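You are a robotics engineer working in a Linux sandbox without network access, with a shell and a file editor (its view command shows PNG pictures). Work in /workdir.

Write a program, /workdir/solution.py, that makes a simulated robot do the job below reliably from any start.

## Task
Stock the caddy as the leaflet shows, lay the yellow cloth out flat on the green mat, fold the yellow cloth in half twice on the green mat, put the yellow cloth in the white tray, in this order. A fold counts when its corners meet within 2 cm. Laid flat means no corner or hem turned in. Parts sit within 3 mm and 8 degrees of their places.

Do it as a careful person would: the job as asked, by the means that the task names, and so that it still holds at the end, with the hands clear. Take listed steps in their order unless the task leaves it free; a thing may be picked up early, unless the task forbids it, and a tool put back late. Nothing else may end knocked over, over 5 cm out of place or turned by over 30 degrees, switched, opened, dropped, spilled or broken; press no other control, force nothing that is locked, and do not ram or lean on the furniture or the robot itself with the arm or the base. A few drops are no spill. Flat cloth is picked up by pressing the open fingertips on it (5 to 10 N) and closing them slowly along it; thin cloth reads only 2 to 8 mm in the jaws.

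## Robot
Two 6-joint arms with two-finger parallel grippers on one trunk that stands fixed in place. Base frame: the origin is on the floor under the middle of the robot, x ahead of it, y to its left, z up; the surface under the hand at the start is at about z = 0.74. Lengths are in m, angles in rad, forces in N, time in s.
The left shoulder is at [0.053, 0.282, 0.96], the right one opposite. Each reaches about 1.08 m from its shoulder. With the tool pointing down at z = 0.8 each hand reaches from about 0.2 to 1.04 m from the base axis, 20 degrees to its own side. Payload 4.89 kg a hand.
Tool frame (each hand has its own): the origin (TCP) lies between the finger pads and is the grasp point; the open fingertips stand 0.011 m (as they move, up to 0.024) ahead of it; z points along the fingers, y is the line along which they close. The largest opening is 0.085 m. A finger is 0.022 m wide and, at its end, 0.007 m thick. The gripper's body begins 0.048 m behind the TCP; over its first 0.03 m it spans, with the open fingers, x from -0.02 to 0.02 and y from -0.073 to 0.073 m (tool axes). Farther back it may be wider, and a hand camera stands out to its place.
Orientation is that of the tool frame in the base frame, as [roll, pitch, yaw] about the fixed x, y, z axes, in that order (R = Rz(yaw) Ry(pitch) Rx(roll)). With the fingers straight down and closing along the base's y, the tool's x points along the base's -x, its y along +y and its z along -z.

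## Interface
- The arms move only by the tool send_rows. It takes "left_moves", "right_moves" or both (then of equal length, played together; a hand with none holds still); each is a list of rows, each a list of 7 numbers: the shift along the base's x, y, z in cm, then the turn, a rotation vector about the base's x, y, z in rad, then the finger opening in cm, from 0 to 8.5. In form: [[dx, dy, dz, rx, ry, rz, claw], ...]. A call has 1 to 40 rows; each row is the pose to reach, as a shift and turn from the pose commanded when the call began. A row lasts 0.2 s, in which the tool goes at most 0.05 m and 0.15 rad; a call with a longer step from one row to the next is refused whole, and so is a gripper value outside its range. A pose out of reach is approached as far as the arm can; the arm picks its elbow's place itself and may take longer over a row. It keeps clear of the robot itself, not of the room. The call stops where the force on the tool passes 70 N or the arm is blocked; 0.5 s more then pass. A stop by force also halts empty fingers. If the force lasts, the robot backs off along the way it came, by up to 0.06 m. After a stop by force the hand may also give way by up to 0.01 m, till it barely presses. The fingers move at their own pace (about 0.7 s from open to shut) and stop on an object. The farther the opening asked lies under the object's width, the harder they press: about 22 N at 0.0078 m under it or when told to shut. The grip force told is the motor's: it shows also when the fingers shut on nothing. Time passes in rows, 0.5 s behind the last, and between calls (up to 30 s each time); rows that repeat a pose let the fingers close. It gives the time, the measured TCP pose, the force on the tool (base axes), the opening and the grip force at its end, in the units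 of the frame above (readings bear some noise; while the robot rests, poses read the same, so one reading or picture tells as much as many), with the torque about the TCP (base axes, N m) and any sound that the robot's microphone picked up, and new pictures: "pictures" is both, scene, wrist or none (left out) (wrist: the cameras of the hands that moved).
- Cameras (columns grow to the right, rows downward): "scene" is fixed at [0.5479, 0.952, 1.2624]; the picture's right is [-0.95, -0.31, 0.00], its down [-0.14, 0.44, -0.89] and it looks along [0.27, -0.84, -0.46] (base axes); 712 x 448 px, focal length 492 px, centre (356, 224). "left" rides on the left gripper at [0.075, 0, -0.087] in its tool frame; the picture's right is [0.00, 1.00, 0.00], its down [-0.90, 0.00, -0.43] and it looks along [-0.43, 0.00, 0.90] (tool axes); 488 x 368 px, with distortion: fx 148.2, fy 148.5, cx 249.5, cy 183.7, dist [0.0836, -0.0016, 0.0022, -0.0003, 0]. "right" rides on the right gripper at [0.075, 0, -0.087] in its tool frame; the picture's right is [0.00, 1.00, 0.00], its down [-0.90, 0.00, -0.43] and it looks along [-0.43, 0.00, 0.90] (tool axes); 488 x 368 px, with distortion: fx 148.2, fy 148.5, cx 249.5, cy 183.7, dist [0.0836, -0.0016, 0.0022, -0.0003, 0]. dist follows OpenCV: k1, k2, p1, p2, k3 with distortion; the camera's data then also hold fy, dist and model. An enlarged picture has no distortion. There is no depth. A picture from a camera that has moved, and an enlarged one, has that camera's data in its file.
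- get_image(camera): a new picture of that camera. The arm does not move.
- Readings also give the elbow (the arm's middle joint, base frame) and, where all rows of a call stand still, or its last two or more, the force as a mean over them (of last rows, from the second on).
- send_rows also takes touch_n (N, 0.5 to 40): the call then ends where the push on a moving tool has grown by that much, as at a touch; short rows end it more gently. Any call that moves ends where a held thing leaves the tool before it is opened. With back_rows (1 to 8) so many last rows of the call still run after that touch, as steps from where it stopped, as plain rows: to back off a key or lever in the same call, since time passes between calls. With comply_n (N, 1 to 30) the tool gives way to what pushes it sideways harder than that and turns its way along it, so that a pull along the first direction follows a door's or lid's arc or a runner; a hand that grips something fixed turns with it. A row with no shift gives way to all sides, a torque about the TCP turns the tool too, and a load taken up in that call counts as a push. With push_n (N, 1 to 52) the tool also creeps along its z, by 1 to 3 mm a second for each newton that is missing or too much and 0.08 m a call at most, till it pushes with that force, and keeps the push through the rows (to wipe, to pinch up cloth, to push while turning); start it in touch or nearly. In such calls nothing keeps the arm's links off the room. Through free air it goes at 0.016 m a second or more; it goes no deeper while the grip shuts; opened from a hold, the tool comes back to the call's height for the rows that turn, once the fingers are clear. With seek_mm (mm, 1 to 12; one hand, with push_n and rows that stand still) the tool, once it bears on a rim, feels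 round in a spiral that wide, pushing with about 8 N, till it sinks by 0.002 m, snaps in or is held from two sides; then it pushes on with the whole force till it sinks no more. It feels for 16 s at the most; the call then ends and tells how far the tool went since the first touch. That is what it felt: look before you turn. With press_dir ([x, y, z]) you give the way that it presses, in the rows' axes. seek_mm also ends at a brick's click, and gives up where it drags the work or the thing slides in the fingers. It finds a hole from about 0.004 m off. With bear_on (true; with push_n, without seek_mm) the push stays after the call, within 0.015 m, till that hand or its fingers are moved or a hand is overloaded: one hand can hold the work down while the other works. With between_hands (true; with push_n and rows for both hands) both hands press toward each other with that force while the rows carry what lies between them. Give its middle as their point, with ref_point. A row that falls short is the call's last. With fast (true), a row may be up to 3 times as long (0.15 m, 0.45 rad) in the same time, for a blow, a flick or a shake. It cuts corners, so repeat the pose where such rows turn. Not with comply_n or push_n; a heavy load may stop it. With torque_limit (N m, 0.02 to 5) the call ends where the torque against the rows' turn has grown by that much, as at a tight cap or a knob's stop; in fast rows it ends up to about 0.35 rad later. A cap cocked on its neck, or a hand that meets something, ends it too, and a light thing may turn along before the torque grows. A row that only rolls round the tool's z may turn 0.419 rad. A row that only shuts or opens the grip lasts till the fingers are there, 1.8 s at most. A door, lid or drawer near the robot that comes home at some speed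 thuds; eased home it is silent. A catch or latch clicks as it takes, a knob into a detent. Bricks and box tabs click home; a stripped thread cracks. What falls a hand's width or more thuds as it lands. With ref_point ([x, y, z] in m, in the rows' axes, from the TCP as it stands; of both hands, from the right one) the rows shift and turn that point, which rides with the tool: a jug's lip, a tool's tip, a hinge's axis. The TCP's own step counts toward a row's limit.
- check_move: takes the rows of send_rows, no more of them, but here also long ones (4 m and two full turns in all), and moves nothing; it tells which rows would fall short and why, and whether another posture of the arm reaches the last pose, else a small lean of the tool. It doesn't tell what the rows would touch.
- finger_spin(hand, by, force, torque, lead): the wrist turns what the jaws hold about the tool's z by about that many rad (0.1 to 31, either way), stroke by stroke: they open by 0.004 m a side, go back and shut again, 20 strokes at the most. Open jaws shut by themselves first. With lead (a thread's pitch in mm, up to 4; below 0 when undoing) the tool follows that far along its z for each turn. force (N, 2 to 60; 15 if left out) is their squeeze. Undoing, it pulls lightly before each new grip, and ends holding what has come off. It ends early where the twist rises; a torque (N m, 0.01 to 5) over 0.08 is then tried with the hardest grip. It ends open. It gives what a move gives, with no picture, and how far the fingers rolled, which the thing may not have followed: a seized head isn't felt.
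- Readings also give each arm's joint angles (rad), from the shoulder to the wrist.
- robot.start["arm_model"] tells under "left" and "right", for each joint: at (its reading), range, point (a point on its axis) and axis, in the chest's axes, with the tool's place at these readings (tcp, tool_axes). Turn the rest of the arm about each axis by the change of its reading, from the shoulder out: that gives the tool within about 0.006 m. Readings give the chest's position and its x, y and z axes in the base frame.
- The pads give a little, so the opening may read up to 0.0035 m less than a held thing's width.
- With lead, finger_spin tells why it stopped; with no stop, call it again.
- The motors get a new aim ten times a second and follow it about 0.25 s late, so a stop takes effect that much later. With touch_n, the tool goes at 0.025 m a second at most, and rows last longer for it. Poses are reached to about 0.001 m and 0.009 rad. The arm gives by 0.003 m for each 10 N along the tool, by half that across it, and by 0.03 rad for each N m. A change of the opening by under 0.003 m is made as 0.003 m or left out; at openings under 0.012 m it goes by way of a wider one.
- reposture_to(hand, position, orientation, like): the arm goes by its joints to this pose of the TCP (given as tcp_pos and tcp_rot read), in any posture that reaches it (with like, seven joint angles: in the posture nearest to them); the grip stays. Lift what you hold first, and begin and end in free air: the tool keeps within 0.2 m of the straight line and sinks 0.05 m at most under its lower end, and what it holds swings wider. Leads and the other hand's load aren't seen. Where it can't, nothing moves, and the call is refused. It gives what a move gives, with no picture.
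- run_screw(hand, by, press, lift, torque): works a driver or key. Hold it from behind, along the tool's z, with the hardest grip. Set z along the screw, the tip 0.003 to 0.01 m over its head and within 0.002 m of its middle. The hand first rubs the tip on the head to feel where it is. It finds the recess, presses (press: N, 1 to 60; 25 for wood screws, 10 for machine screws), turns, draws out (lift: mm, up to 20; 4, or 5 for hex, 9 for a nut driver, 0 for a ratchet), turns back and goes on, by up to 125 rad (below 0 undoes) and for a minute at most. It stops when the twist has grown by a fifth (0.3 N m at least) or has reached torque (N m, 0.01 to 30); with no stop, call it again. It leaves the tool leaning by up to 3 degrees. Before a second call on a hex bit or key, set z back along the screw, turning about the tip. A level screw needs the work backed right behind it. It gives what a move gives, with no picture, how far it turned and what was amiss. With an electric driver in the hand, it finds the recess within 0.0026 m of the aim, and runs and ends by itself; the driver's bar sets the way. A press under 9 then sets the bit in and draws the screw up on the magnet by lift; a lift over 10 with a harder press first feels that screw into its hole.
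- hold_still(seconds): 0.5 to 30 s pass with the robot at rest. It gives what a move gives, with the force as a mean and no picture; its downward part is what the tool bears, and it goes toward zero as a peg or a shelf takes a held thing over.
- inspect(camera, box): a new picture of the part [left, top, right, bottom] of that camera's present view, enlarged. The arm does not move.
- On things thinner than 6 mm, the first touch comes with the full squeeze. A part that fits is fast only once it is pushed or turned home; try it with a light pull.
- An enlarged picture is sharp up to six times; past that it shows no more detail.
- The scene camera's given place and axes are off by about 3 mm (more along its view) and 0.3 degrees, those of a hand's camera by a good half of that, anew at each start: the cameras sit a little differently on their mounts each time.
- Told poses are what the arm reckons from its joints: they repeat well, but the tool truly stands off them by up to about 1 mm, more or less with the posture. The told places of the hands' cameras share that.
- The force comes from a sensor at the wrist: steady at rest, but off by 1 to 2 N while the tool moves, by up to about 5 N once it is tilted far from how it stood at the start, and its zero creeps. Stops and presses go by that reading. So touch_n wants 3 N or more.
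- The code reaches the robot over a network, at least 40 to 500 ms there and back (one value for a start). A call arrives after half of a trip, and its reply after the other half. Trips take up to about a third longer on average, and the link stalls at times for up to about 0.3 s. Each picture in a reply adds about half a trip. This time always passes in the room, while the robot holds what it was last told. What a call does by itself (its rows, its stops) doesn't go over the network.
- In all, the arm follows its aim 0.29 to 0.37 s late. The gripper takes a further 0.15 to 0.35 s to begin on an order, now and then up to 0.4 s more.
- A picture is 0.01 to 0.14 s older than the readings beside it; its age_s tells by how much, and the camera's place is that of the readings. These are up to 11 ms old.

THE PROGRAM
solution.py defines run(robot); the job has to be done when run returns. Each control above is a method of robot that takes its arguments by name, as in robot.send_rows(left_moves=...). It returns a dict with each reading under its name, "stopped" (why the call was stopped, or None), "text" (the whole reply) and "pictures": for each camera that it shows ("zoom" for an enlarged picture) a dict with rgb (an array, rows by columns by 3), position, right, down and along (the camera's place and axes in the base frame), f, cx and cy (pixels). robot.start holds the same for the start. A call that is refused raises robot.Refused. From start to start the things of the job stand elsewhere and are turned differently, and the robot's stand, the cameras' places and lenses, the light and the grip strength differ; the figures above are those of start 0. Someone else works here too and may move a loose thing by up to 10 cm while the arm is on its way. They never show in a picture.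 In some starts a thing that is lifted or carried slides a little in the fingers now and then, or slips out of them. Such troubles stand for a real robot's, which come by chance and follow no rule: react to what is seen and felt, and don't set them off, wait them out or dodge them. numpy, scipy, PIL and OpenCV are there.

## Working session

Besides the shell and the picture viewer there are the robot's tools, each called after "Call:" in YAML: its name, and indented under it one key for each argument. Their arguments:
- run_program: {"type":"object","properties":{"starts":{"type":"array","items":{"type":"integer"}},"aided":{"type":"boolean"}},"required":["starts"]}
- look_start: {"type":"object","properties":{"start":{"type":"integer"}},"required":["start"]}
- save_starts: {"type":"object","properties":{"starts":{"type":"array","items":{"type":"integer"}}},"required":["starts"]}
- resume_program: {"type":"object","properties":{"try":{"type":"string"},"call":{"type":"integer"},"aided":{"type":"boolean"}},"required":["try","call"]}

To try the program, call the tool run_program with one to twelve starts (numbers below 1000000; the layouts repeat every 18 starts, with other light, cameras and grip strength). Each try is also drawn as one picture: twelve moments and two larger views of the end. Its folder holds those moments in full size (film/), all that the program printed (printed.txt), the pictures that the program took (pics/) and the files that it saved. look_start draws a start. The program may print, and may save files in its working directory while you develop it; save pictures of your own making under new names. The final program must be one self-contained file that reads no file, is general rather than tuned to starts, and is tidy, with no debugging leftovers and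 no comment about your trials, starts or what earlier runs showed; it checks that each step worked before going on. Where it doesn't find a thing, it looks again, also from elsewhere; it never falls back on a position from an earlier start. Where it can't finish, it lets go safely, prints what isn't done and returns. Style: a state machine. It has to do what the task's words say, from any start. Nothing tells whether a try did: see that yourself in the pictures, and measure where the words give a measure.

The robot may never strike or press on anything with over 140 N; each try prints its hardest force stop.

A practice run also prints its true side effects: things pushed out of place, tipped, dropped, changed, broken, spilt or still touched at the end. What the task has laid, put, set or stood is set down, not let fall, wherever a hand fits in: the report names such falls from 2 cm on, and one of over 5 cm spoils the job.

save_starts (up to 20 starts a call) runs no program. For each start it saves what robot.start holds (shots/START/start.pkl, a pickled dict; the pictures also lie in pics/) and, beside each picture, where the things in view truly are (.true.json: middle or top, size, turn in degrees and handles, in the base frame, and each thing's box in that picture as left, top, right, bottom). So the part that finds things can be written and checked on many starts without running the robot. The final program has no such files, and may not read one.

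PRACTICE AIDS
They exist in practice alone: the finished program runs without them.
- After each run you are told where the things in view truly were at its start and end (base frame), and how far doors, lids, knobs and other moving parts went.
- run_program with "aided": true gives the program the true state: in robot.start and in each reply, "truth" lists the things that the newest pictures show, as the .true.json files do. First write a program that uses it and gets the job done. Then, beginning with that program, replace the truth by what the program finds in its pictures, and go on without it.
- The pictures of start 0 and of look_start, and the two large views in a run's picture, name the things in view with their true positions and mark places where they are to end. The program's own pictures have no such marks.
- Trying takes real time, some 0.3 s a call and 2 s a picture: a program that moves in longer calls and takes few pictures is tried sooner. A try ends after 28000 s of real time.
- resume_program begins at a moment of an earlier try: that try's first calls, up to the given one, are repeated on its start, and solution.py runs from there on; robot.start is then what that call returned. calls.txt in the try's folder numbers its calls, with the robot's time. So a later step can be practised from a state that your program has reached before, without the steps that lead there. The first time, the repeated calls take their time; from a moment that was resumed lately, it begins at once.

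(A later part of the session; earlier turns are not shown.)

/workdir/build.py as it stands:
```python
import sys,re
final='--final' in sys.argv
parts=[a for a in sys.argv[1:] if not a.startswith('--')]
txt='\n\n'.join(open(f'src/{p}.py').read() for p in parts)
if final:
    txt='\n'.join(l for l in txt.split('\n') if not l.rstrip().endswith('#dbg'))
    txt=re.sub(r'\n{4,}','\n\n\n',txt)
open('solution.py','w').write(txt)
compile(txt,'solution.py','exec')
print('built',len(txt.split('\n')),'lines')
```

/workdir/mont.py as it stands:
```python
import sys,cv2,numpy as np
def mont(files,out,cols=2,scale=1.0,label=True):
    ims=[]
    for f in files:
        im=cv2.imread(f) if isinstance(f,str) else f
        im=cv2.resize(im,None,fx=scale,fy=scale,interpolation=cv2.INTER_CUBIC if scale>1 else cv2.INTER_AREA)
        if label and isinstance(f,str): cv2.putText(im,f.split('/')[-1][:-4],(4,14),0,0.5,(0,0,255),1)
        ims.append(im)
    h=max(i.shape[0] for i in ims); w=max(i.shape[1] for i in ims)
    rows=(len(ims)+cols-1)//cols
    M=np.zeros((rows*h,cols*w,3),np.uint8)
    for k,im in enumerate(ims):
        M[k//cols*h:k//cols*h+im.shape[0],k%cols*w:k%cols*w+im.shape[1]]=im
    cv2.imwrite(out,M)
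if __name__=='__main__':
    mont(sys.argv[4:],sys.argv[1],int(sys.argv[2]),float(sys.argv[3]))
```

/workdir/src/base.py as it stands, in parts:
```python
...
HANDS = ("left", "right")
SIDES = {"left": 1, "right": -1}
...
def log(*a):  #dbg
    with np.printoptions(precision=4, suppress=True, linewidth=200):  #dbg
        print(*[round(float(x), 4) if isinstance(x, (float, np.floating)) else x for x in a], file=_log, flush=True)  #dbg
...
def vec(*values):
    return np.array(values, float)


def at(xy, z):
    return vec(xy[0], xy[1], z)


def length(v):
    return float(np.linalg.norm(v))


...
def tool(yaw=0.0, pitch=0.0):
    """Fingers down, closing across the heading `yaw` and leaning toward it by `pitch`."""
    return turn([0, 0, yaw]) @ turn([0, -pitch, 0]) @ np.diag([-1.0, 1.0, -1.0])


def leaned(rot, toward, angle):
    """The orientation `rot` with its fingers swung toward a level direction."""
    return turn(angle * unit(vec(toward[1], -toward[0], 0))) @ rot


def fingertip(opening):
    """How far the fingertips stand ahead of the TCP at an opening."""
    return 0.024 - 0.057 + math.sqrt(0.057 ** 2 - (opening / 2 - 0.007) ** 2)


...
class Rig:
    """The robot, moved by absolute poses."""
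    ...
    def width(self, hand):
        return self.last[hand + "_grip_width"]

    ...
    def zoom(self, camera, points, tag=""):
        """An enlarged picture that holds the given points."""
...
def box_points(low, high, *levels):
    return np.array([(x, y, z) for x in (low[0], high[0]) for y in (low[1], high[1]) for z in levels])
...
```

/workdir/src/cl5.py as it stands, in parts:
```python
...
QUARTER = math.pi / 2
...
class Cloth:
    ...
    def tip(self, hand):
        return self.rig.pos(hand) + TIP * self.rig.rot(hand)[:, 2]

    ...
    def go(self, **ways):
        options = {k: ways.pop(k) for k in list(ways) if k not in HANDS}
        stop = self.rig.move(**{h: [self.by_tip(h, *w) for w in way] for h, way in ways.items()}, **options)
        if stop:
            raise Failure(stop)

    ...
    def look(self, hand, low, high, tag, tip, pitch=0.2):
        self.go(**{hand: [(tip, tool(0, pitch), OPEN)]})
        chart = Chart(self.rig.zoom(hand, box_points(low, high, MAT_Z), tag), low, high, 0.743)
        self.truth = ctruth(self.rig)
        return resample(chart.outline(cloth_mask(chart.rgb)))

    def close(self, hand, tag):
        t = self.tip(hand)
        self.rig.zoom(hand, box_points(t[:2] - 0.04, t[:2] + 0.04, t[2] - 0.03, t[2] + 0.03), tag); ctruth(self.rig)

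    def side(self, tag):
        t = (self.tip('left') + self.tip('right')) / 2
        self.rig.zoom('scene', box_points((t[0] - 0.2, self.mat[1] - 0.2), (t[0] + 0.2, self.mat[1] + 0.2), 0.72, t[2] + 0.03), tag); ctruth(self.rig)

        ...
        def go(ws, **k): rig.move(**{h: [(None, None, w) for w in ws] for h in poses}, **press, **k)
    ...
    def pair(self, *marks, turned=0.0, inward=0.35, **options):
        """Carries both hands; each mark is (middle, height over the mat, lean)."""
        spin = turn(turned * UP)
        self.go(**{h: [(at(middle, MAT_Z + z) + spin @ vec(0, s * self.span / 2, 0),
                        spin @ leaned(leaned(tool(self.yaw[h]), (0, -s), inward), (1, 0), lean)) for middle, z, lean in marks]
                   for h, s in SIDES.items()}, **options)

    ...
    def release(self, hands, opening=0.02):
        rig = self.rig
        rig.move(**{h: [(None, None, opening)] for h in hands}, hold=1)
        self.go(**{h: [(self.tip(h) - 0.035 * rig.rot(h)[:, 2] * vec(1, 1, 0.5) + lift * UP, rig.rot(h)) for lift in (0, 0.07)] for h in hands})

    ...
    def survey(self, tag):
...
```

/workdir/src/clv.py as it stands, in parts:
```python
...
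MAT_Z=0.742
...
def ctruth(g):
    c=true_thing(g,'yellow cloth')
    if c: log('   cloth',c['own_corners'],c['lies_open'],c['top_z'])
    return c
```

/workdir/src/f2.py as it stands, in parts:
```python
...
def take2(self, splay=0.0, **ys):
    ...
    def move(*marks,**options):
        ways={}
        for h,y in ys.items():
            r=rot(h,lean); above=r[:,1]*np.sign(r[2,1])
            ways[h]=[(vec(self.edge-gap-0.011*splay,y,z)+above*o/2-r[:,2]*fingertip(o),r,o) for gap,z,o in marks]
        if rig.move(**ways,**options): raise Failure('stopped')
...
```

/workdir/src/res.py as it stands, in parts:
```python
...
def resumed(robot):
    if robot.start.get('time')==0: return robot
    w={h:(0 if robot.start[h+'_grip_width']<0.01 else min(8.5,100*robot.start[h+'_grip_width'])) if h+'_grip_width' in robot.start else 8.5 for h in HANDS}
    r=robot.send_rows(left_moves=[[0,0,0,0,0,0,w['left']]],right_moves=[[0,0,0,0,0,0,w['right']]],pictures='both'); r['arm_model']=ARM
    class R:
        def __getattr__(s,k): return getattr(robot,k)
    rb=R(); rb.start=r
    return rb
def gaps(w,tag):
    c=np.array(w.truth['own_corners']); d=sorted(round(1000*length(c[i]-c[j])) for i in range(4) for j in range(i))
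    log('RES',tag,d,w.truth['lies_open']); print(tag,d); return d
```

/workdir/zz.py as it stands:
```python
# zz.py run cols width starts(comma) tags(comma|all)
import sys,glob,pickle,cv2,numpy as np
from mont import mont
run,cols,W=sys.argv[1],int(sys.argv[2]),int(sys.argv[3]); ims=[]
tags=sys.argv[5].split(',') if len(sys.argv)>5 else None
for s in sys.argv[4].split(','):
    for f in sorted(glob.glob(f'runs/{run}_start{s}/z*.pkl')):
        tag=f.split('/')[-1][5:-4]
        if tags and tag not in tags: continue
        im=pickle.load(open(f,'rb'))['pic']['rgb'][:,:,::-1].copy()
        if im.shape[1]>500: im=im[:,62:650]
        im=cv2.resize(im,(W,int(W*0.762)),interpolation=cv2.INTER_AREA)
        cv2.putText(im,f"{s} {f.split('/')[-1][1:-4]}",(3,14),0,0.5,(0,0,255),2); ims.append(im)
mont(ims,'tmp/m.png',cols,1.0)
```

```bash
cd /workdir; grep -E '^(GRIP|FOLD|UNRE|   cloth)|short|reach' runs/018_start8/log.txt | cut -c1-200; python3 zz.py 018 5 360 8
```

```text
   cloth [[0.682, 0.017, 0.744], [0.699, 0.02, 0.746], [0.694, 0.018, 0.746], [0.695, 0.021, 0.743]] 0.27 0.765
FOLD2 size 167 160 fill 0.9229 gaps [7, 11, 12, 3]
   cloth [[0.682, 0.017, 0.744], [0.699, 0.02, 0.746], [0.694, 0.018, 0.746], [0.695, 0.021, 0.743]] 0.27 0.765
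   cloth [[0.682, 0.017, 0.744], [0.699, 0.02, 0.746], [0.696, 0.018, 0.746], [0.695, 0.021, 0.743]] 0.27 0.768
   cloth [[0.682, 0.017, 0.743], [0.7, 0.02, 0.746], [0.698, 0.018, 0.747], [0.695, 0.021, 0.743]] 0.26 0.767
   cloth [[0.68, 0.017, 0.743], [0.697, 0.02, 0.746], [0.695, 0.019, 0.747], [0.695, 0.021, 0.743]] 0.25 0.769
GRIP 0.004
   cloth [[0.723, 0.012, 0.761], [0.713, 0.015, 0.79], [0.707, 0.024, 0.8], [0.733, 0.012, 0.774]] 0.08 0.933
   cloth [[1.043, -0.341, 0.785], [1.031, -0.339, 0.812], [1.015, -0.334, 0.814], [1.05, -0.342, 0.802]] 0.08 0.946
   cloth [[0.989, -0.334, 0.745], [0.96, -0.33, 0.745], [0.954, -0.328, 0.746], [1.035, -0.33, 0.745]] 0.24 0.792
   cloth [[0.989, -0.334, 0.745], [0.961, -0.33, 0.745], [0.954, -0.328, 0.747], [1.036, -0.329, 0.745]] 0.26 0.77
```

View /workdir/tmp/m.png

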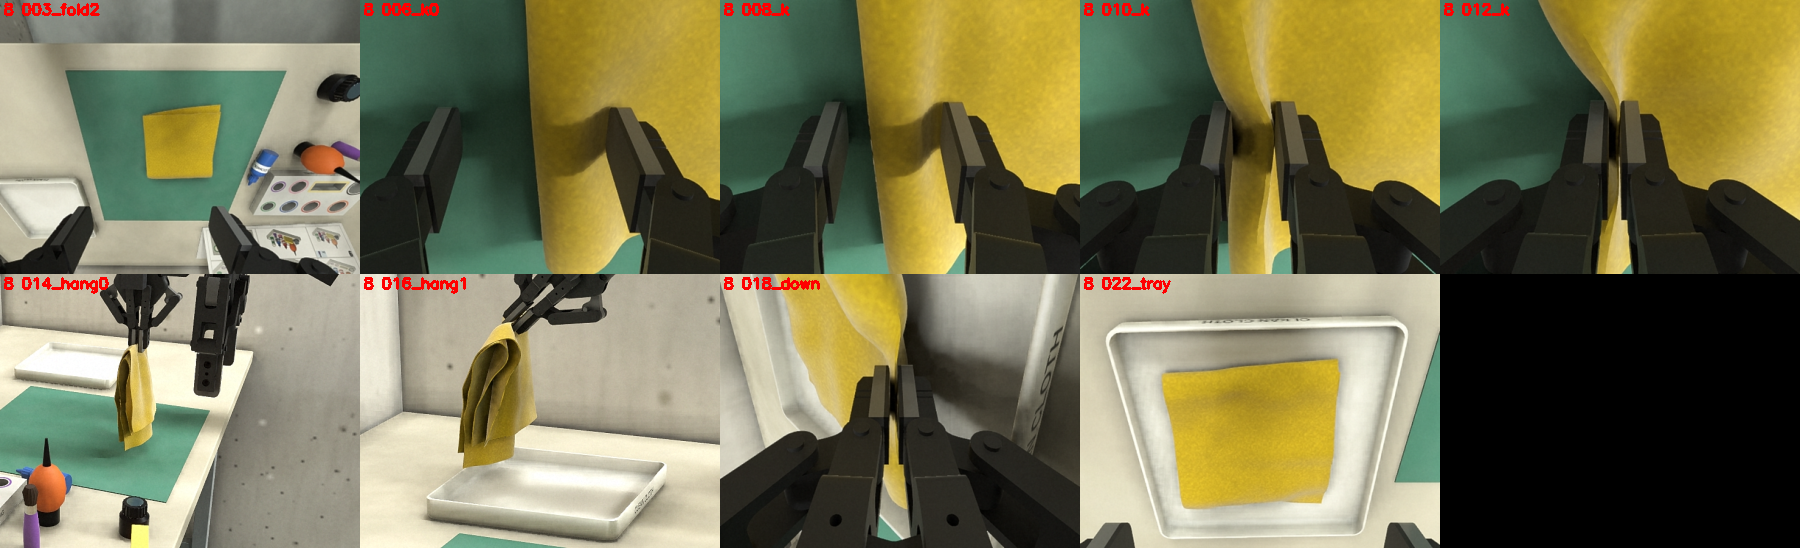

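```bash
cd /workdir && cat > src/exp13.py <<'EOF'
def to_tray(w,g,tray,depth=0.018,lean=0.8,opening=0.04):
    o,q,area=w.survey('fold2'); gaps(w,'fold2')
    near=(q[-1,1]+q[-1,-1])/2
    rot=leaned(tool(QUARTER),(1,0),lean); above=rot[:,1]*np.sign(rot[2,1])
    def lower(x,z,o): return at(near+vec(x,0),MAT_Z+z+0.007*math.sin(lean))+above*o/2-rot[:,2]*fingertip(o),rot,o
    g.move(right=[lower(-0.03,0.06,opening),lower(-0.02,0.01,opening),lower(-0.012,0.001,opening)],hold=1); w.close('right','k0')
    g.move(right=[lower(depth,0.001,opening)],step=0.005,hold=1); w.close('right','k1')
    g.move(right=[lower(depth,0.002,0.02),lower(depth,0.003,0.01),lower(depth,0.003,0)],hold=2); w.close('right','k2')
    log('GRIP',g.width('right'))
    t=w.tip('right')
    w.go(right=[(t+vec(0.02,0,0.05),rot),(t+vec(0.09,0,0.17),leaned(tool(QUARTER),(1,0),0.4))],step=0.025,hold=2)
    w.side('hang0')
    def mark(x,z,lean): return at(tray+vec(x,0),0.744+z),leaned(tool(QUARTER),(1,0),lean)
    w.go(right=[mark(0.06,0.19,0.7),mark(0.06,0.15,0.7)],hold=2)
    g.zoom('scene',box_points(tray-0.12,tray+0.12,0.74,0.97),'hang1'); ctruth(g)
    w.go(right=[mark(0.02,0.11,0.7),mark(-0.035,0.04,0.75),mark(-0.06,0.016,0.75)],step=0.015)
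    w.close('right','down')
    w.release(['right'],0.025)
    w.look('right',tray-0.13,tray+0.13,'tray',at(tray-vec(0.08,0),0.93)); gaps(w,'tray')
def run(robot):
    g=Rig(resumed(robot)); g.grip={h:0 for h in HANDS}
    mat=vec(0.82,-0.07); tray=vec(0.958,-0.396)
    w=Cloth(g,mat,mat[0]-0.226)
    try:
        w.yaw={'left':-QUARTER,'right':-QUARTER}; w.span=0.2875
        def mark(y,z,lean): return vec(w.edge+0.128,mat[1]+y),z,lean
        w.pair(mark(0.11,0.17,0.2),turned=QUARTER,inward=0,hold=2)
        w.pair(mark(0.10,0.125,0.3),mark(0.0,0.035,0.6),mark(-0.04,0.016,0.7),turned=QUARTER,inward=0,step=0.025)
        w.release(HANDS)
        o,q,area=w.survey('fold1'); gaps(w,'fold1')
        w.yaw={'left':-QUARTER,'right':QUARTER}
        take2(w,0.15,**{h:q[-1,s][1]-s*0.015 for h,s in SIDES.items()})
        w.span=length(w.tip('left')-w.tip('right')); log('span',w.span)
        y=(w.tip('left')[1]+w.tip('right')[1])/2
        def mark(x,z,lean): return vec(w.edge+x,y),z,lean
        x=(q[1,1][0]+q[1,-1][0])/2-w.edge-0.008
        w.pair(mark(0.03,0.08,0.8),mark(0.10,0.125,0.3),mark(0.17,0.115,-0.1),mark(x-0.04,0.05,-0.15),mark(x-0.012,0.012,-0.1),inward=0.15,step=0.02,hold=1)
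        for h in HANDS: w.close(h,'down')
        w.span+=0.0
        w.go(**{h:[(w.tip(h)+vec(0.008,0,0),g.rot(h),0.018)] for h in HANDS},hold=1)
        w.go(**{h:[(w.tip(h)+vec(0.025,0,0),g.rot(h)),(w.tip(h)+vec(0.03,0,0.07),g.rot(h))] for h in HANDS},step=0.01)
        to_tray(w,g,tray)
    except Exception as e:
        import traceback; log(traceback.format_exc()); print(repr(e)[:200])
EOF
python3 build.py base clv cl5 res f2 exp13
```

```text
built 659 lines
```

Call:
resume_program:
  try: "012_start8"
  call: 77
  aided: true

```text
start 8: the program ran to its end; ended at 196 s after 39 calls; force stops 0; side effects: none; picture: runs/019_start8/film.png
truly, at the start (base frame, m): air blower middle [0.771, 0.219, 0.802], turned -117.0 degrees; acetone dropper middle [0.771, 0.43, 0.785], turned -159.0 degrees; alcohol dropper middle [0.758, 0.141, 0.785], turned -93.0 degrees; swab tube middle [0.733, 0.493, 0.787], turned -97.0 degrees; inspection loupe middle [0.654, 0.203, 0.763], turned -70.0 degrees; lens tissue pack middle [0.618, 0.311, 0.771], turned 104.0 degrees; finger cot tub middle [0.683, 0.374, 0.765], turned -55.0 degrees; lens brush middle [0.764, 0.288, 0.786], turned -69.0 degrees; yellow cloth middle [0.733, -0.369, 0.759], its own corners [[0.694, -0.279, 0.741], [0.772, -0.318, 0.742], [0.783, -0.343, 0.754], [0.63, -0.43, 0.741]], 28% lying open; green mat top [0.82, -0.07, 0.742], turned -90.0 degrees; white tray top [0.958, -0.396, 0.744], turned -89.0 degrees
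truly, at the end (base frame, m): air blower middle [0.771, 0.219, 0.802], turned -117.0 degrees; acetone dropper middle [0.771, 0.43, 0.785], turned -159.0 degrees; alcohol dropper middle [0.817, 0.135, 0.756], turned -100.0 degrees; swab tube middle [0.733, 0.493, 0.787], turned -97.0 degrees; inspection loupe middle [0.654, 0.203, 0.763], turned -70.0 degrees; lens tissue pack middle [0.618, 0.311, 0.771], turned 104.0 degrees; finger cot tub middle [0.683, 0.374, 0.765], turned -55.0 degrees; lens brush middle [0.764, 0.288, 0.786], turned -69.0 degrees; yellow cloth middle [0.963, -0.396, 0.754], its own corners [[0.974, -0.355, 0.745], [1.012, -0.317, 0.752], [1.029, -0.33, 0.745], [1.055, -0.353, 0.745]], 25% lying open; green mat top [0.82, -0.07, 0.742], turned -90.0 degrees; white tray top [0.958, -0.396, 0.744], turned -89.0 degrees; white tray middle [0.958, -0.396, 0.752], turned -89.0 degrees; cleaning caddy middle [0.89, 0.29, 0.754], turned -90.0 degrees
fold1 [4, 7, 292, 294, 295, 297]
fold2 [3, 9, 11, 12, 13, 15]
tray [23, 35, 54, 57, 60, 81]
```

```bash
cd /workdir; grep -E '^(GRIP|FOLD|UNRE|   cloth)|short|reach' runs/019_start8/log.txt | cut -c1-200; python3 zz.py 019 5 360 8 down,fold2,k0,k1,k2,hang0,hang1,tray
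```

```text
   cloth [[0.873, 0.022, 0.743], [0.579, 0.02, 0.731], [0.576, 0.021, 0.737], [0.871, 0.021, 0.746]] 0.53 0.75
FOLD1 size 305 154 fill 0.9646 gaps [8, 3, 2, 7]
   cloth [[0.864, 0.023, 0.743], [0.582, 0.019, 0.743], [0.578, 0.018, 0.745], [0.86, 0.024, 0.746]] 0.51 0.758
   cloth [[0.864, 0.023, 0.743], [0.582, 0.019, 0.743], [0.578, 0.018, 0.745], [0.86, 0.024, 0.746]] 0.51 0.758
   cloth [[0.864, 0.023, 0.743], [0.859, 0.019, 0.758], [0.859, 0.019, 0.763], [0.861, 0.023, 0.747]] 0.26 0.764
   cloth [[0.864, 0.023, 0.743], [0.859, 0.019, 0.758], [0.86, 0.019, 0.763], [0.861, 0.023, 0.747]] 0.26 0.764
   cloth [[0.864, 0.023, 0.743], [0.87, 0.019, 0.752], [0.876, 0.018, 0.746], [0.862, 0.023, 0.745]] 0.27 0.763
FOLD2 size 154 159 fill 0.9471 gaps [5, 2, 4, 10]
   cloth [[0.864, 0.023, 0.743], [0.87, 0.019, 0.752], [0.876, 0.018, 0.746], [0.862, 0.023, 0.745]] 0.27 0.763
   cloth [[0.864, 0.023, 0.743], [0.871, 0.019, 0.752], [0.877, 0.018, 0.746], [0.862, 0.023, 0.745]] 0.25 0.77
   cloth [[0.864, 0.023, 0.743], [0.869, 0.02, 0.752], [0.876, 0.018, 0.746], [0.862, 0.023, 0.745]] 0.25 0.772
GRIP 0.0025
   cloth [[0.822, 0.025, 0.776], [0.857, 0.028, 0.806], [0.85, 0.022, 0.782], [0.833, 0.012, 0.768]] 0.09 0.931
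   cloth [[0.983, -0.364, 0.745], [1.021, -0.337, 0.77], [1.023, -0.347, 0.75], [1.054, -0.35, 0.745]] 0.11 0.904
   cloth [[0.974, -0.356, 0.745], [1.011, -0.317, 0.753], [1.028, -0.33, 0.745], [1.054, -0.353, 0.745]] 0.25 0.776
   cloth [[0.974, -0.355, 0.745], [1.012, -0.317, 0.752], [1.029, -0.33, 0.745], [1.055, -0.353, 0.745]] 0.25 0.775
```

View /workdir/tmp/m.png

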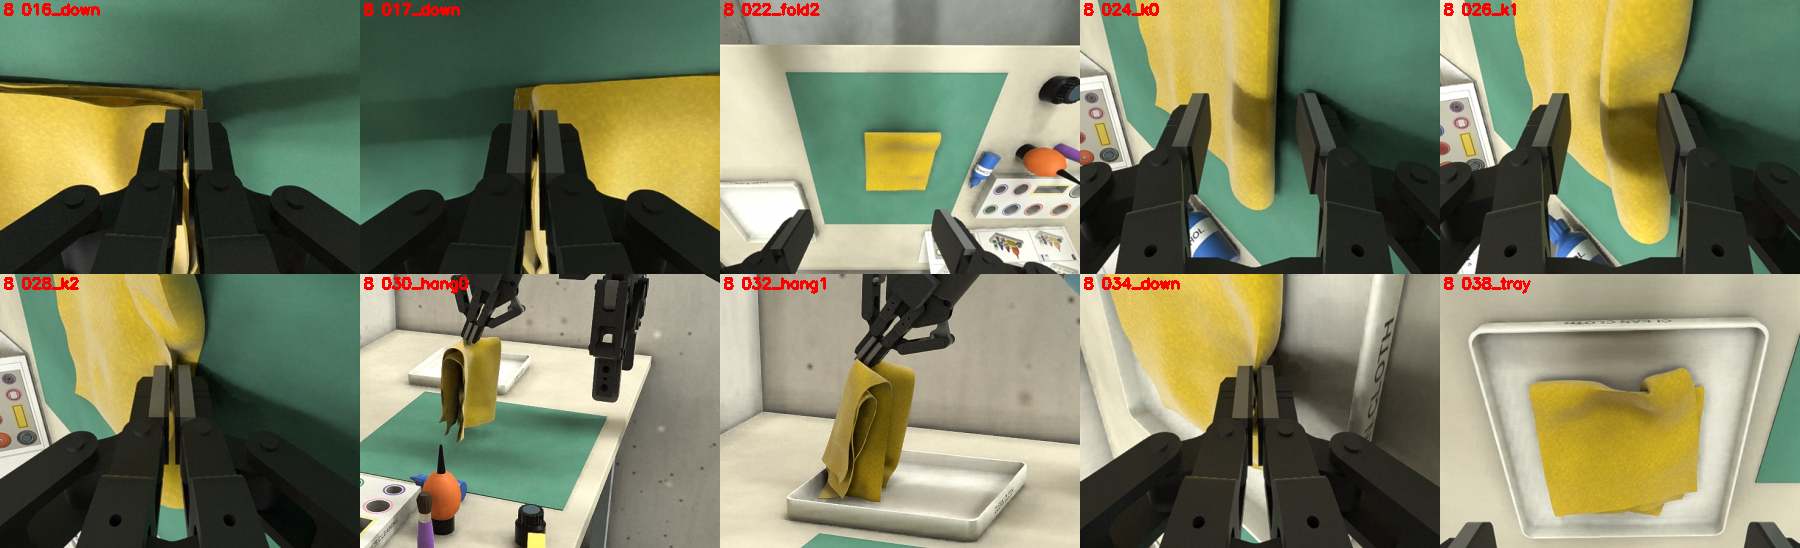

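```bash
cd /workdir
grep -n "zoom right fold2" runs/019_start8/log.txt; sed -n '97,101p' runs/019_start8/calls.txt
cat > src/exp14.py <<'EOF'
def to_tray(w,g,tray,depth=0.010,lean=0.8,opening=0.04):
    o,q,area=w.survey('fold2'); gaps(w,'fold2')
    near=(q[-1,1]+q[-1,-1])/2
    rot=leaned(tool(QUARTER),(1,0),lean); above=rot[:,1]*np.sign(rot[2,1])
    def lower(x,z,o): return at(near+vec(x,0),MAT_Z+z+0.007*math.sin(lean))+above*o/2-rot[:,2]*fingertip(o),rot,o
    g.move(right=[lower(-0.03,0.06,opening),lower(-0.02,0.01,opening),lower(-0.012,0.001,opening)],hold=1)
    g.move(right=[lower(depth,0.001,opening)],step=0.005,hold=1); w.close('right','k1')
    g.move(right=[lower(depth,0.002,0.02),lower(depth,0.003,0.01),lower(depth,0.003,0)],hold=2); w.close('right','k2')
    log('GRIP',g.width('right'))
    t=w.tip('right')
    w.go(right=[(t+vec(-0.02,0,0.004),rot),(vec(w.edge-0.022,t[1],t[2]+0.002),leaned(tool(QUARTER),(1,0),1.1))],step=0.015,hold=1)
    w.close('right','slid')
    w.go(right=[(w.tip('right'),g.rot('right'),0.04)],hold=1)
    w.go(right=[(w.tip('right')-vec(0.04,0,0),g.rot('right'),0.06)])
    o,q,area=w.survey('over'); gaps(w,'over'); log('OVER',w.edge-o[:,0].min())
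    w.yaw['right']=QUARTER
    take2(w,0.0,right=(q[-1,1][1]+q[-1,-1][1])/2)
    t=w.tip('right')
    w.go(right=[(t+vec(0.05,0,0.06),leaned(tool(QUARTER),(1,0),0.8)),(t+vec(0.12,0,0.15),leaned(tool(QUARTER),(1,0),0.4))],step=0.025,hold=2)
    w.side('hang0')
    def mark(x,z,lean): return at(tray+vec(x,0),0.744+z),leaned(tool(QUARTER),(1,0),lean)
    w.go(right=[mark(0.06,0.19,0.7),mark(0.06,0.145,0.7)],hold=2)
    g.zoom('scene',box_points(tray-0.12,tray+0.12,0.74,0.97),'hang1'); ctruth(g)
    w.go(right=[mark(0.055,0.13,0.7),mark(0.02,0.10,0.7),mark(-0.03,0.04,0.75),mark(-0.055,0.016,0.75)],step=0.015)
    w.close('right','down')
    w.release(['right'],0.025)
    w.look('right',tray-0.13,tray+0.13,'tray',at(tray-vec(0.08,0),0.93)); gaps(w,'tray')
def run(robot):
    g=Rig(resumed(robot))
    mat=vec(0.82,-0.07); tray=vec(0.958,-0.396)
    w=Cloth(g,mat,mat[0]-0.226)
    try:
        to_tray(w,g,tray)
    except Exception as e:
        import traceback; log(traceback.format_exc()); print(repr(e)[:200])
EOF
python3 build.py base clv cl5 res f2 exp14
```

```text
31:  #22 zoom right fold2
97 166.8 s send_rows
98 170.1 s send_rows
99 171.1 s send_rows
100 171.1 s inspect
101 175.4 s send_rows
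built 650 lines
```

```bash
cd /workdir && ls src runs && wc -l src/*.py
```

```text
runs:
002_start0
003_start0
003_start1
003_start2
003_start3
004_start0
004_start2
004_start4
004_start6
004_start8
004_start9
005_start0
005_start10
005_start2
005_start4
005_start6
005_start9
006_start4
007_start0
007_start1
007_start11
007_start12
007_start15
007_start4
007_start6
007_start9
008_start0
008_start1
008_start10
008_start11
008_start2
008_start3
008_start4
008_start5
008_start6
008_start7
008_start8
008_start9
009_start0
009_start1
009_start6
009_start9
010_start0
010_start1
010_start9
011_start0
011_start1
011_start12
011_start9
012_start0
012_start1
012_start10
012_start11
012_start2
012_start3
012_start4
012_start5
012_start6
012_start7
012_start8
012_start9
013_start8
014_start8
015_start8
016_start8
017_start8
018_start8
019_start8

src:
base.py
base0.py
cl3.py
cl4.py
cl5.py
clv.py
exp1.py
exp10.py
exp11.py
exp12.py
exp13.py
exp14.py
exp2.py
exp3.py
exp4.py
exp5.py
exp6.py
exp7.py
exp8.py
exp9.py
f2.py
keys.py
res.py
st.py
   262 src/base.py
    80 src/base0.py
   239 src/cl3.py
   233 src/cl4.py
   259 src/cl5.py
    48 src/clv.py
    25 src/exp1.py
    22 src/exp10.py
    28 src/exp11.py
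    30 src/exp12.py
    44 src/exp13.py
    35 src/exp14.py
    93 src/exp2.py
   213 src/exp3.py
    24 src/exp4.py
    29 src/exp5.py
    51 src/exp6.py
    16 src/exp7.py
    24 src/exp8.py
    49 src/exp9.py
    23 src/f2.py
     1 src/keys.py
    12 src/res.py
     1 src/st.py
  1841 total
```

```bash
cd /workdir && cat src/base.py
```

```text
import math
import pickle, time  #dbg

import cv2
import numpy as np
from scipy import ndimage, optimize
from scipy.spatial.transform import Rotation

HANDS = ("left", "right")
SIDES = {"left": 1, "right": -1}
TABLE_Z = 0.74
OPEN = 0.085
TIP = 0.0235            # the fingertips stand this far ahead of the TCP when nearly shut
CAMERA_IN_TOOL = np.array([0.075, 0.0, -0.087])
UP = np.array([0.0, 0.0, 1.0])


_log = open("log.txt", "w")  #dbg
def log(*a):  #dbg
    with np.printoptions(precision=4, suppress=True, linewidth=200):  #dbg
        print(*[round(float(x), 4) if isinstance(x, (float, np.floating)) else x for x in a], file=_log, flush=True)  #dbg
class Failure(Exception):
    """A step could not be done."""


# ---------------------------------------------------------------- geometry

def vec(*values):
    return np.array(values, float)


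def at(xy, z):
    return vec(xy[0], xy[1], z)


def length(v):
    return float(np.linalg.norm(v))


def unit(v):
    return np.asarray(v, float) / max(length(v), 1e-9)


def heading(angle):
    return vec(math.cos(angle), math.sin(angle))


def bearing(v):
    return math.atan2(v[1], v[0])


def across(v):
    return vec(-v[1], v[0])


def wrap(angle, period=2 * math.pi):
    return (angle + period / 2) % period - period / 2


def turn(rotvec):
    return Rotation.from_rotvec(np.asarray(rotvec, float)).as_matrix()


def turn_between(a, b):
    return Rotation.from_matrix(b @ a.T).as_rotvec()


def tool(yaw=0.0, pitch=0.0):
    """Fingers down, closing across the heading `yaw` and leaning toward it by `pitch`."""
    return turn([0, 0, yaw]) @ turn([0, -pitch, 0]) @ np.diag([-1.0, 1.0, -1.0])


def leaned(rot, toward, angle):
    """The orientation `rot` with its fingers swung toward a level direction."""
    return turn(angle * unit(vec(toward[1], -toward[0], 0))) @ rot


def fingertip(opening):
    """How far the fingertips stand ahead of the TCP at an opening."""
    return 0.024 - 0.057 + math.sqrt(0.057 ** 2 - (opening / 2 - 0.007) ** 2)


# ---------------------------------------------------------------- pictures

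class View:
    """A picture with its camera's geometry."""

    def __init__(self, picture):
        self.rgb = picture.get("rgb")
        self.position = vec(*picture["position"])
        self.axes = np.array([picture["right"], picture["down"], picture["along"]], float)
        self.focal = vec(picture["f"], picture.get("fy", picture["f"]))
        self.centre = vec(picture["cx"], picture["cy"])
        self.dist = picture.get("dist")

    def pixels(self, points):
        local = (np.asarray(points, float) - self.position) @ self.axes.T
        xy = local[..., :2] / np.maximum(local[..., 2:], 1e-3)
        if self.dist is not None:
            k1, k2, p1, p2 = self.dist[:4]
            xy = np.clip(xy, -3, 3)
            x, y = xy[..., 0], xy[..., 1]
            r2 = x * x + y * y
            gain = 1 + k1 * r2 + k2 * r2 * r2
            xy = np.stack([x * gain + 2 * p1 * x * y + p2 * (r2 + 2 * x * x),
                           y * gain + p1 * (r2 + 2 * y * y) + 2 * p2 * x * y], -1)
        return xy * self.focal + self.centre - 0.5

    def rays(self, pixels):
        xy = (np.asarray(pixels, float) + 0.5 - self.centre) / self.focal
        if self.dist is not None:
            xy = cv2.undistortPoints(xy.reshape(-1, 1, 2), np.eye(3), vec(*self.dist)).reshape(xy.shape)
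        return np.concatenate([xy, np.ones_like(xy[..., :1])], -1) @ self.axes

    def on_level(self, pixels, z):
        rays = self.rays(pixels)
        return self.position + rays * ((z - self.position[2]) / np.minimum(rays[..., 2:], -1e-3))

    def sample(self, points):
        """Colours at a grid of points; zero where they lie outside the picture."""
        uv = self.pixels(points).astype(np.float32)
        return cv2.remap(self.rgb, uv[..., 0], uv[..., 1], cv2.INTER_LINEAR)


class Chart:
    """A picture redrawn as a plan of one level: rows run along x, columns along y."""

    def __init__(self, view, low, high, z, cell=0.001):
        self.view, self.low, self.cell, self.z = view, vec(*low), cell, z
        xs, ys = (np.arange(a, b, cell) for a, b in zip(low, high))
        self.points = np.stack([*np.meshgrid(xs, ys, indexing="ij"), np.full((len(xs), len(ys)), z)], -1)
        self.rgb = view.sample(self.points)

    def outline(self, mask):
        """The outer edge of the largest patch of `mask`, as points of the base frame."""
        contours, _ = cv2.findContours(mask.astype(np.uint8), cv2.RETR_EXTERNAL, cv2.CHAIN_APPROX_NONE)
        if not contours:
            return None
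        return self.low + max(contours, key=cv2.contourArea)[:, 0, ::-1] * self.cell


# ---------------------------------------------------------------- the robot

class Rig:
    """The robot, moved by absolute poses."""

    UPPER_ARM, FOREARM, WRIST_SIDE, WRIST_LINK, WRIST_TO_TCP = 0.425, 0.392, 0.134, 0.1, 0.242

    def __init__(self, robot):
        self.robot = robot
        self.last = robot.start
        self.grip = {h: min(OPEN, self.width(h)) for h in HANDS}
        chest = vec(*robot.start["chest position"])
        self.shoulder = {h: chest + robot.start["arm_model"][h]["point"][0] for h in HANDS}
        self.ranges = {h: np.delete(robot.start["arm_model"][h]["range"], 2, 0) for h in HANDS}
        self.lens = {h: View(robot.start["pictures"][h]) for h in HANDS}
        self.mount = {h: self.lens[h].axes @ self.rot(h) for h in HANDS}
        self.scene = View(robot.start["pictures"]["scene"])
        self.calls, self.truth = 0, robot.start.get("truth")  #dbg

    def pos(self, hand):
        return vec(*self.last[hand + "_tcp_pos"])

    def rot(self, hand):
        return Rotation.from_euler("xyz", self.last[hand + "_tcp_rot"]).as_matrix()

    def width(self, hand):
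        return self.last[hand + "_grip_width"]

    def force(self, hand):
        return vec(*self.last[hand + "_contact_force"])

    def joints(self, hand, pos, rot):
        """The six joint angles for a pose, in the posture that the arm starts in; None out of reach."""
        side = -SIDES[hand]
        centre = pos - self.WRIST_TO_TCP * rot[:, 2] - self.shoulder[hand]
        swing = bearing(centre) - math.asin(side * self.WRIST_SIDE / max(length(centre[:2]), 0.15))
        ahead, normal = at(heading(swing), 0), at(across(heading(swing)), 0)
        link = unit(np.cross(rot[:, 2], normal))
        wrist = centre - self.WRIST_LINK * link - side * self.WRIST_SIDE * normal
        a, b, span = self.UPPER_ARM, self.FOREARM, length(wrist)
        if not 0.1 < span < a + b - 0.008:
            return None
        elbow = math.acos((span ** 2 - a * a - b * b) / (2 * a * b))
        lift = math.atan2(wrist @ ahead, wrist[2]) - math.atan2(b * math.sin(elbow), a + b * math.cos(elbow))
        return vec(swing, lift, elbow, lift + elbow + math.atan2(link[2], link @ ahead),
                   math.acos(side * rot[:, 2] @ normal), math.atan2(rot[:, 1] @ link, -rot[:, 0] @ link))

    def reaches(self, hand, pos, rot):
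        angles = self.joints(hand, pos, rot)
        low, high = self.ranges[hand].T
        return angles is not None and bool(np.all((angles > low + 0.05) & (angles < high - 0.05)))

    def within_reach(self, hand, pos, rot):
        """The orientation nearest to `rot`, leaning outward, in which the hand reaches `pos`."""
        outward = (pos - self.shoulder[hand])[:2]
        for angle in np.arange(0, 1.0, 0.02):
            if self.reaches(hand, pos, leaned(rot, outward, angle)):
                return leaned(rot, outward, angle)
        return rot

    def move(self, step=0.045, swing=0.13, grip_step=1.0, hold=0, **options):
        """Takes left= and right= lists of (position, orientation, opening); None keeps a value."""
        ways = {h: options.pop(h) for h in HANDS if h in options}
        now = {h: (self.pos(h), self.rot(h), self.grip[h]) for h in ways}
        base = dict(now)
        path = {h: [] for h in ways}
        for goals in zip(*ways.values()):
            goal = {h: tuple(a if b is None else b for a, b in zip(now[h], g)) for h, g in zip(ways, goals)}
            spin = {h: turn_between(now[h][1], goal[h][1]) for h in ways}
            count = max(1, *(math.ceil(max(length(goal[h][0] - now[h][0]) / step, length(spin[h]) / swing,
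                                           abs(goal[h][2] - now[h][2]) / grip_step) - 1e-6) for h in ways))
            for h in ways:
                (p, r, g), (p1, _, g1) = now[h], goal[h]
                path[h] += [(p + t * (p1 - p), turn(t * spin[h]) @ r, g + t * (g1 - g))
                            for t in np.arange(1, count + 1) / count]
            now = goal
        for h in ways:
            path[h] += path[h][-1:] * hold
        for first in range(0, len(path[next(iter(ways))]), 40):
            rows = {}
            for h in ways:
                part = path[h][first:first + 40]
                rows[h + "_moves"] = [[*map(float, 100 * (p - base[h][0])), *map(float, turn_between(base[h][1], r)),
                                       float(np.clip(100 * g, 0, 100 * OPEN))] for p, r, g in part]
                base[h], self.grip[h] = part[-1], part[-1][2]
            self.last = self.robot.send_rows(**rows, **options)
            self.note(ways)  #dbg
            if self.last["stopped"]:
                break
        return self.last["stopped"]

    def note(self, hands):  #dbg
        self.calls += 1; L = self.last  #dbg
        extra = [l[:150] for l in L["text"].split("\n") if not l.startswith(("left_", "right_", "chest", "time", "left joints", "right joints"))]  #dbg
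        log(f"  #{self.calls} t={L['time']}", *[f"{h[0]}:{L[h+'_tcp_pos']} F{L[h+'_contact_force']} w{L[h+'_grip_width']} g{L[h+'_finger_force']}" for h in hands], *extra)  #dbg
    def camera(self, hand, pos=None, rot=None):
        """The hand's camera, without a picture, at the present or a given pose."""
        pos, rot = (self.pos(hand), self.rot(hand)) if pos is None else (pos, rot)
        lens, axes = self.lens[hand], self.mount[hand] @ rot.T
        return View(dict(position=pos + rot @ CAMERA_IN_TOOL, right=axes[0], down=axes[1], along=axes[2],
                         f=lens.focal[0], fy=lens.focal[1], cx=lens.centre[0], cy=lens.centre[1], dist=lens.dist))

    def zoom(self, camera, points, tag=""):
        """An enlarged picture that holds the given points."""
        view = self.scene if camera == "scene" else self.camera(camera)
        size = vec(*(self.scene if camera == "scene" else self.lens[camera]).rgb.shape[1::-1])
        uv = np.clip(view.pixels(points).reshape(-1, 2), 0, size)
        middle = (uv.min(0) + uv.max(0)) / 2
        half = size / 2 * np.clip((np.ptp(uv, axis=0) / size).max(), 1 / 6, 1)
        middle = np.clip(middle, half, size - half)
        reply = self.robot.inspect(camera=camera, box=[int(round(v)) for v in (*(middle - half), *(middle + half))])
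        self.calls += 1; self.truth = reply.get("truth")  #dbg
        pickle.dump(dict(pic=reply["pictures"]["zoom"], truth=self.truth, camera=camera, last={k: v for k, v in self.last.items() if k not in ("pictures", "truth")}), open(f"z{self.calls:03d}_{tag}.pkl", "wb"))  #dbg
        log(f"  #{self.calls} zoom {camera} {tag}")  #dbg
        return View(reply["pictures"]["zoom"])


def box_points(low, high, *levels):
    return np.array([(x, y, z) for x in (low[0], high[0]) for y in (low[1], high[1]) for z in levels])
def true_thing(rig, name):  #dbg
    return next((t for t in rig.truth or [] if t["name"] == name), None)  #dbg
```

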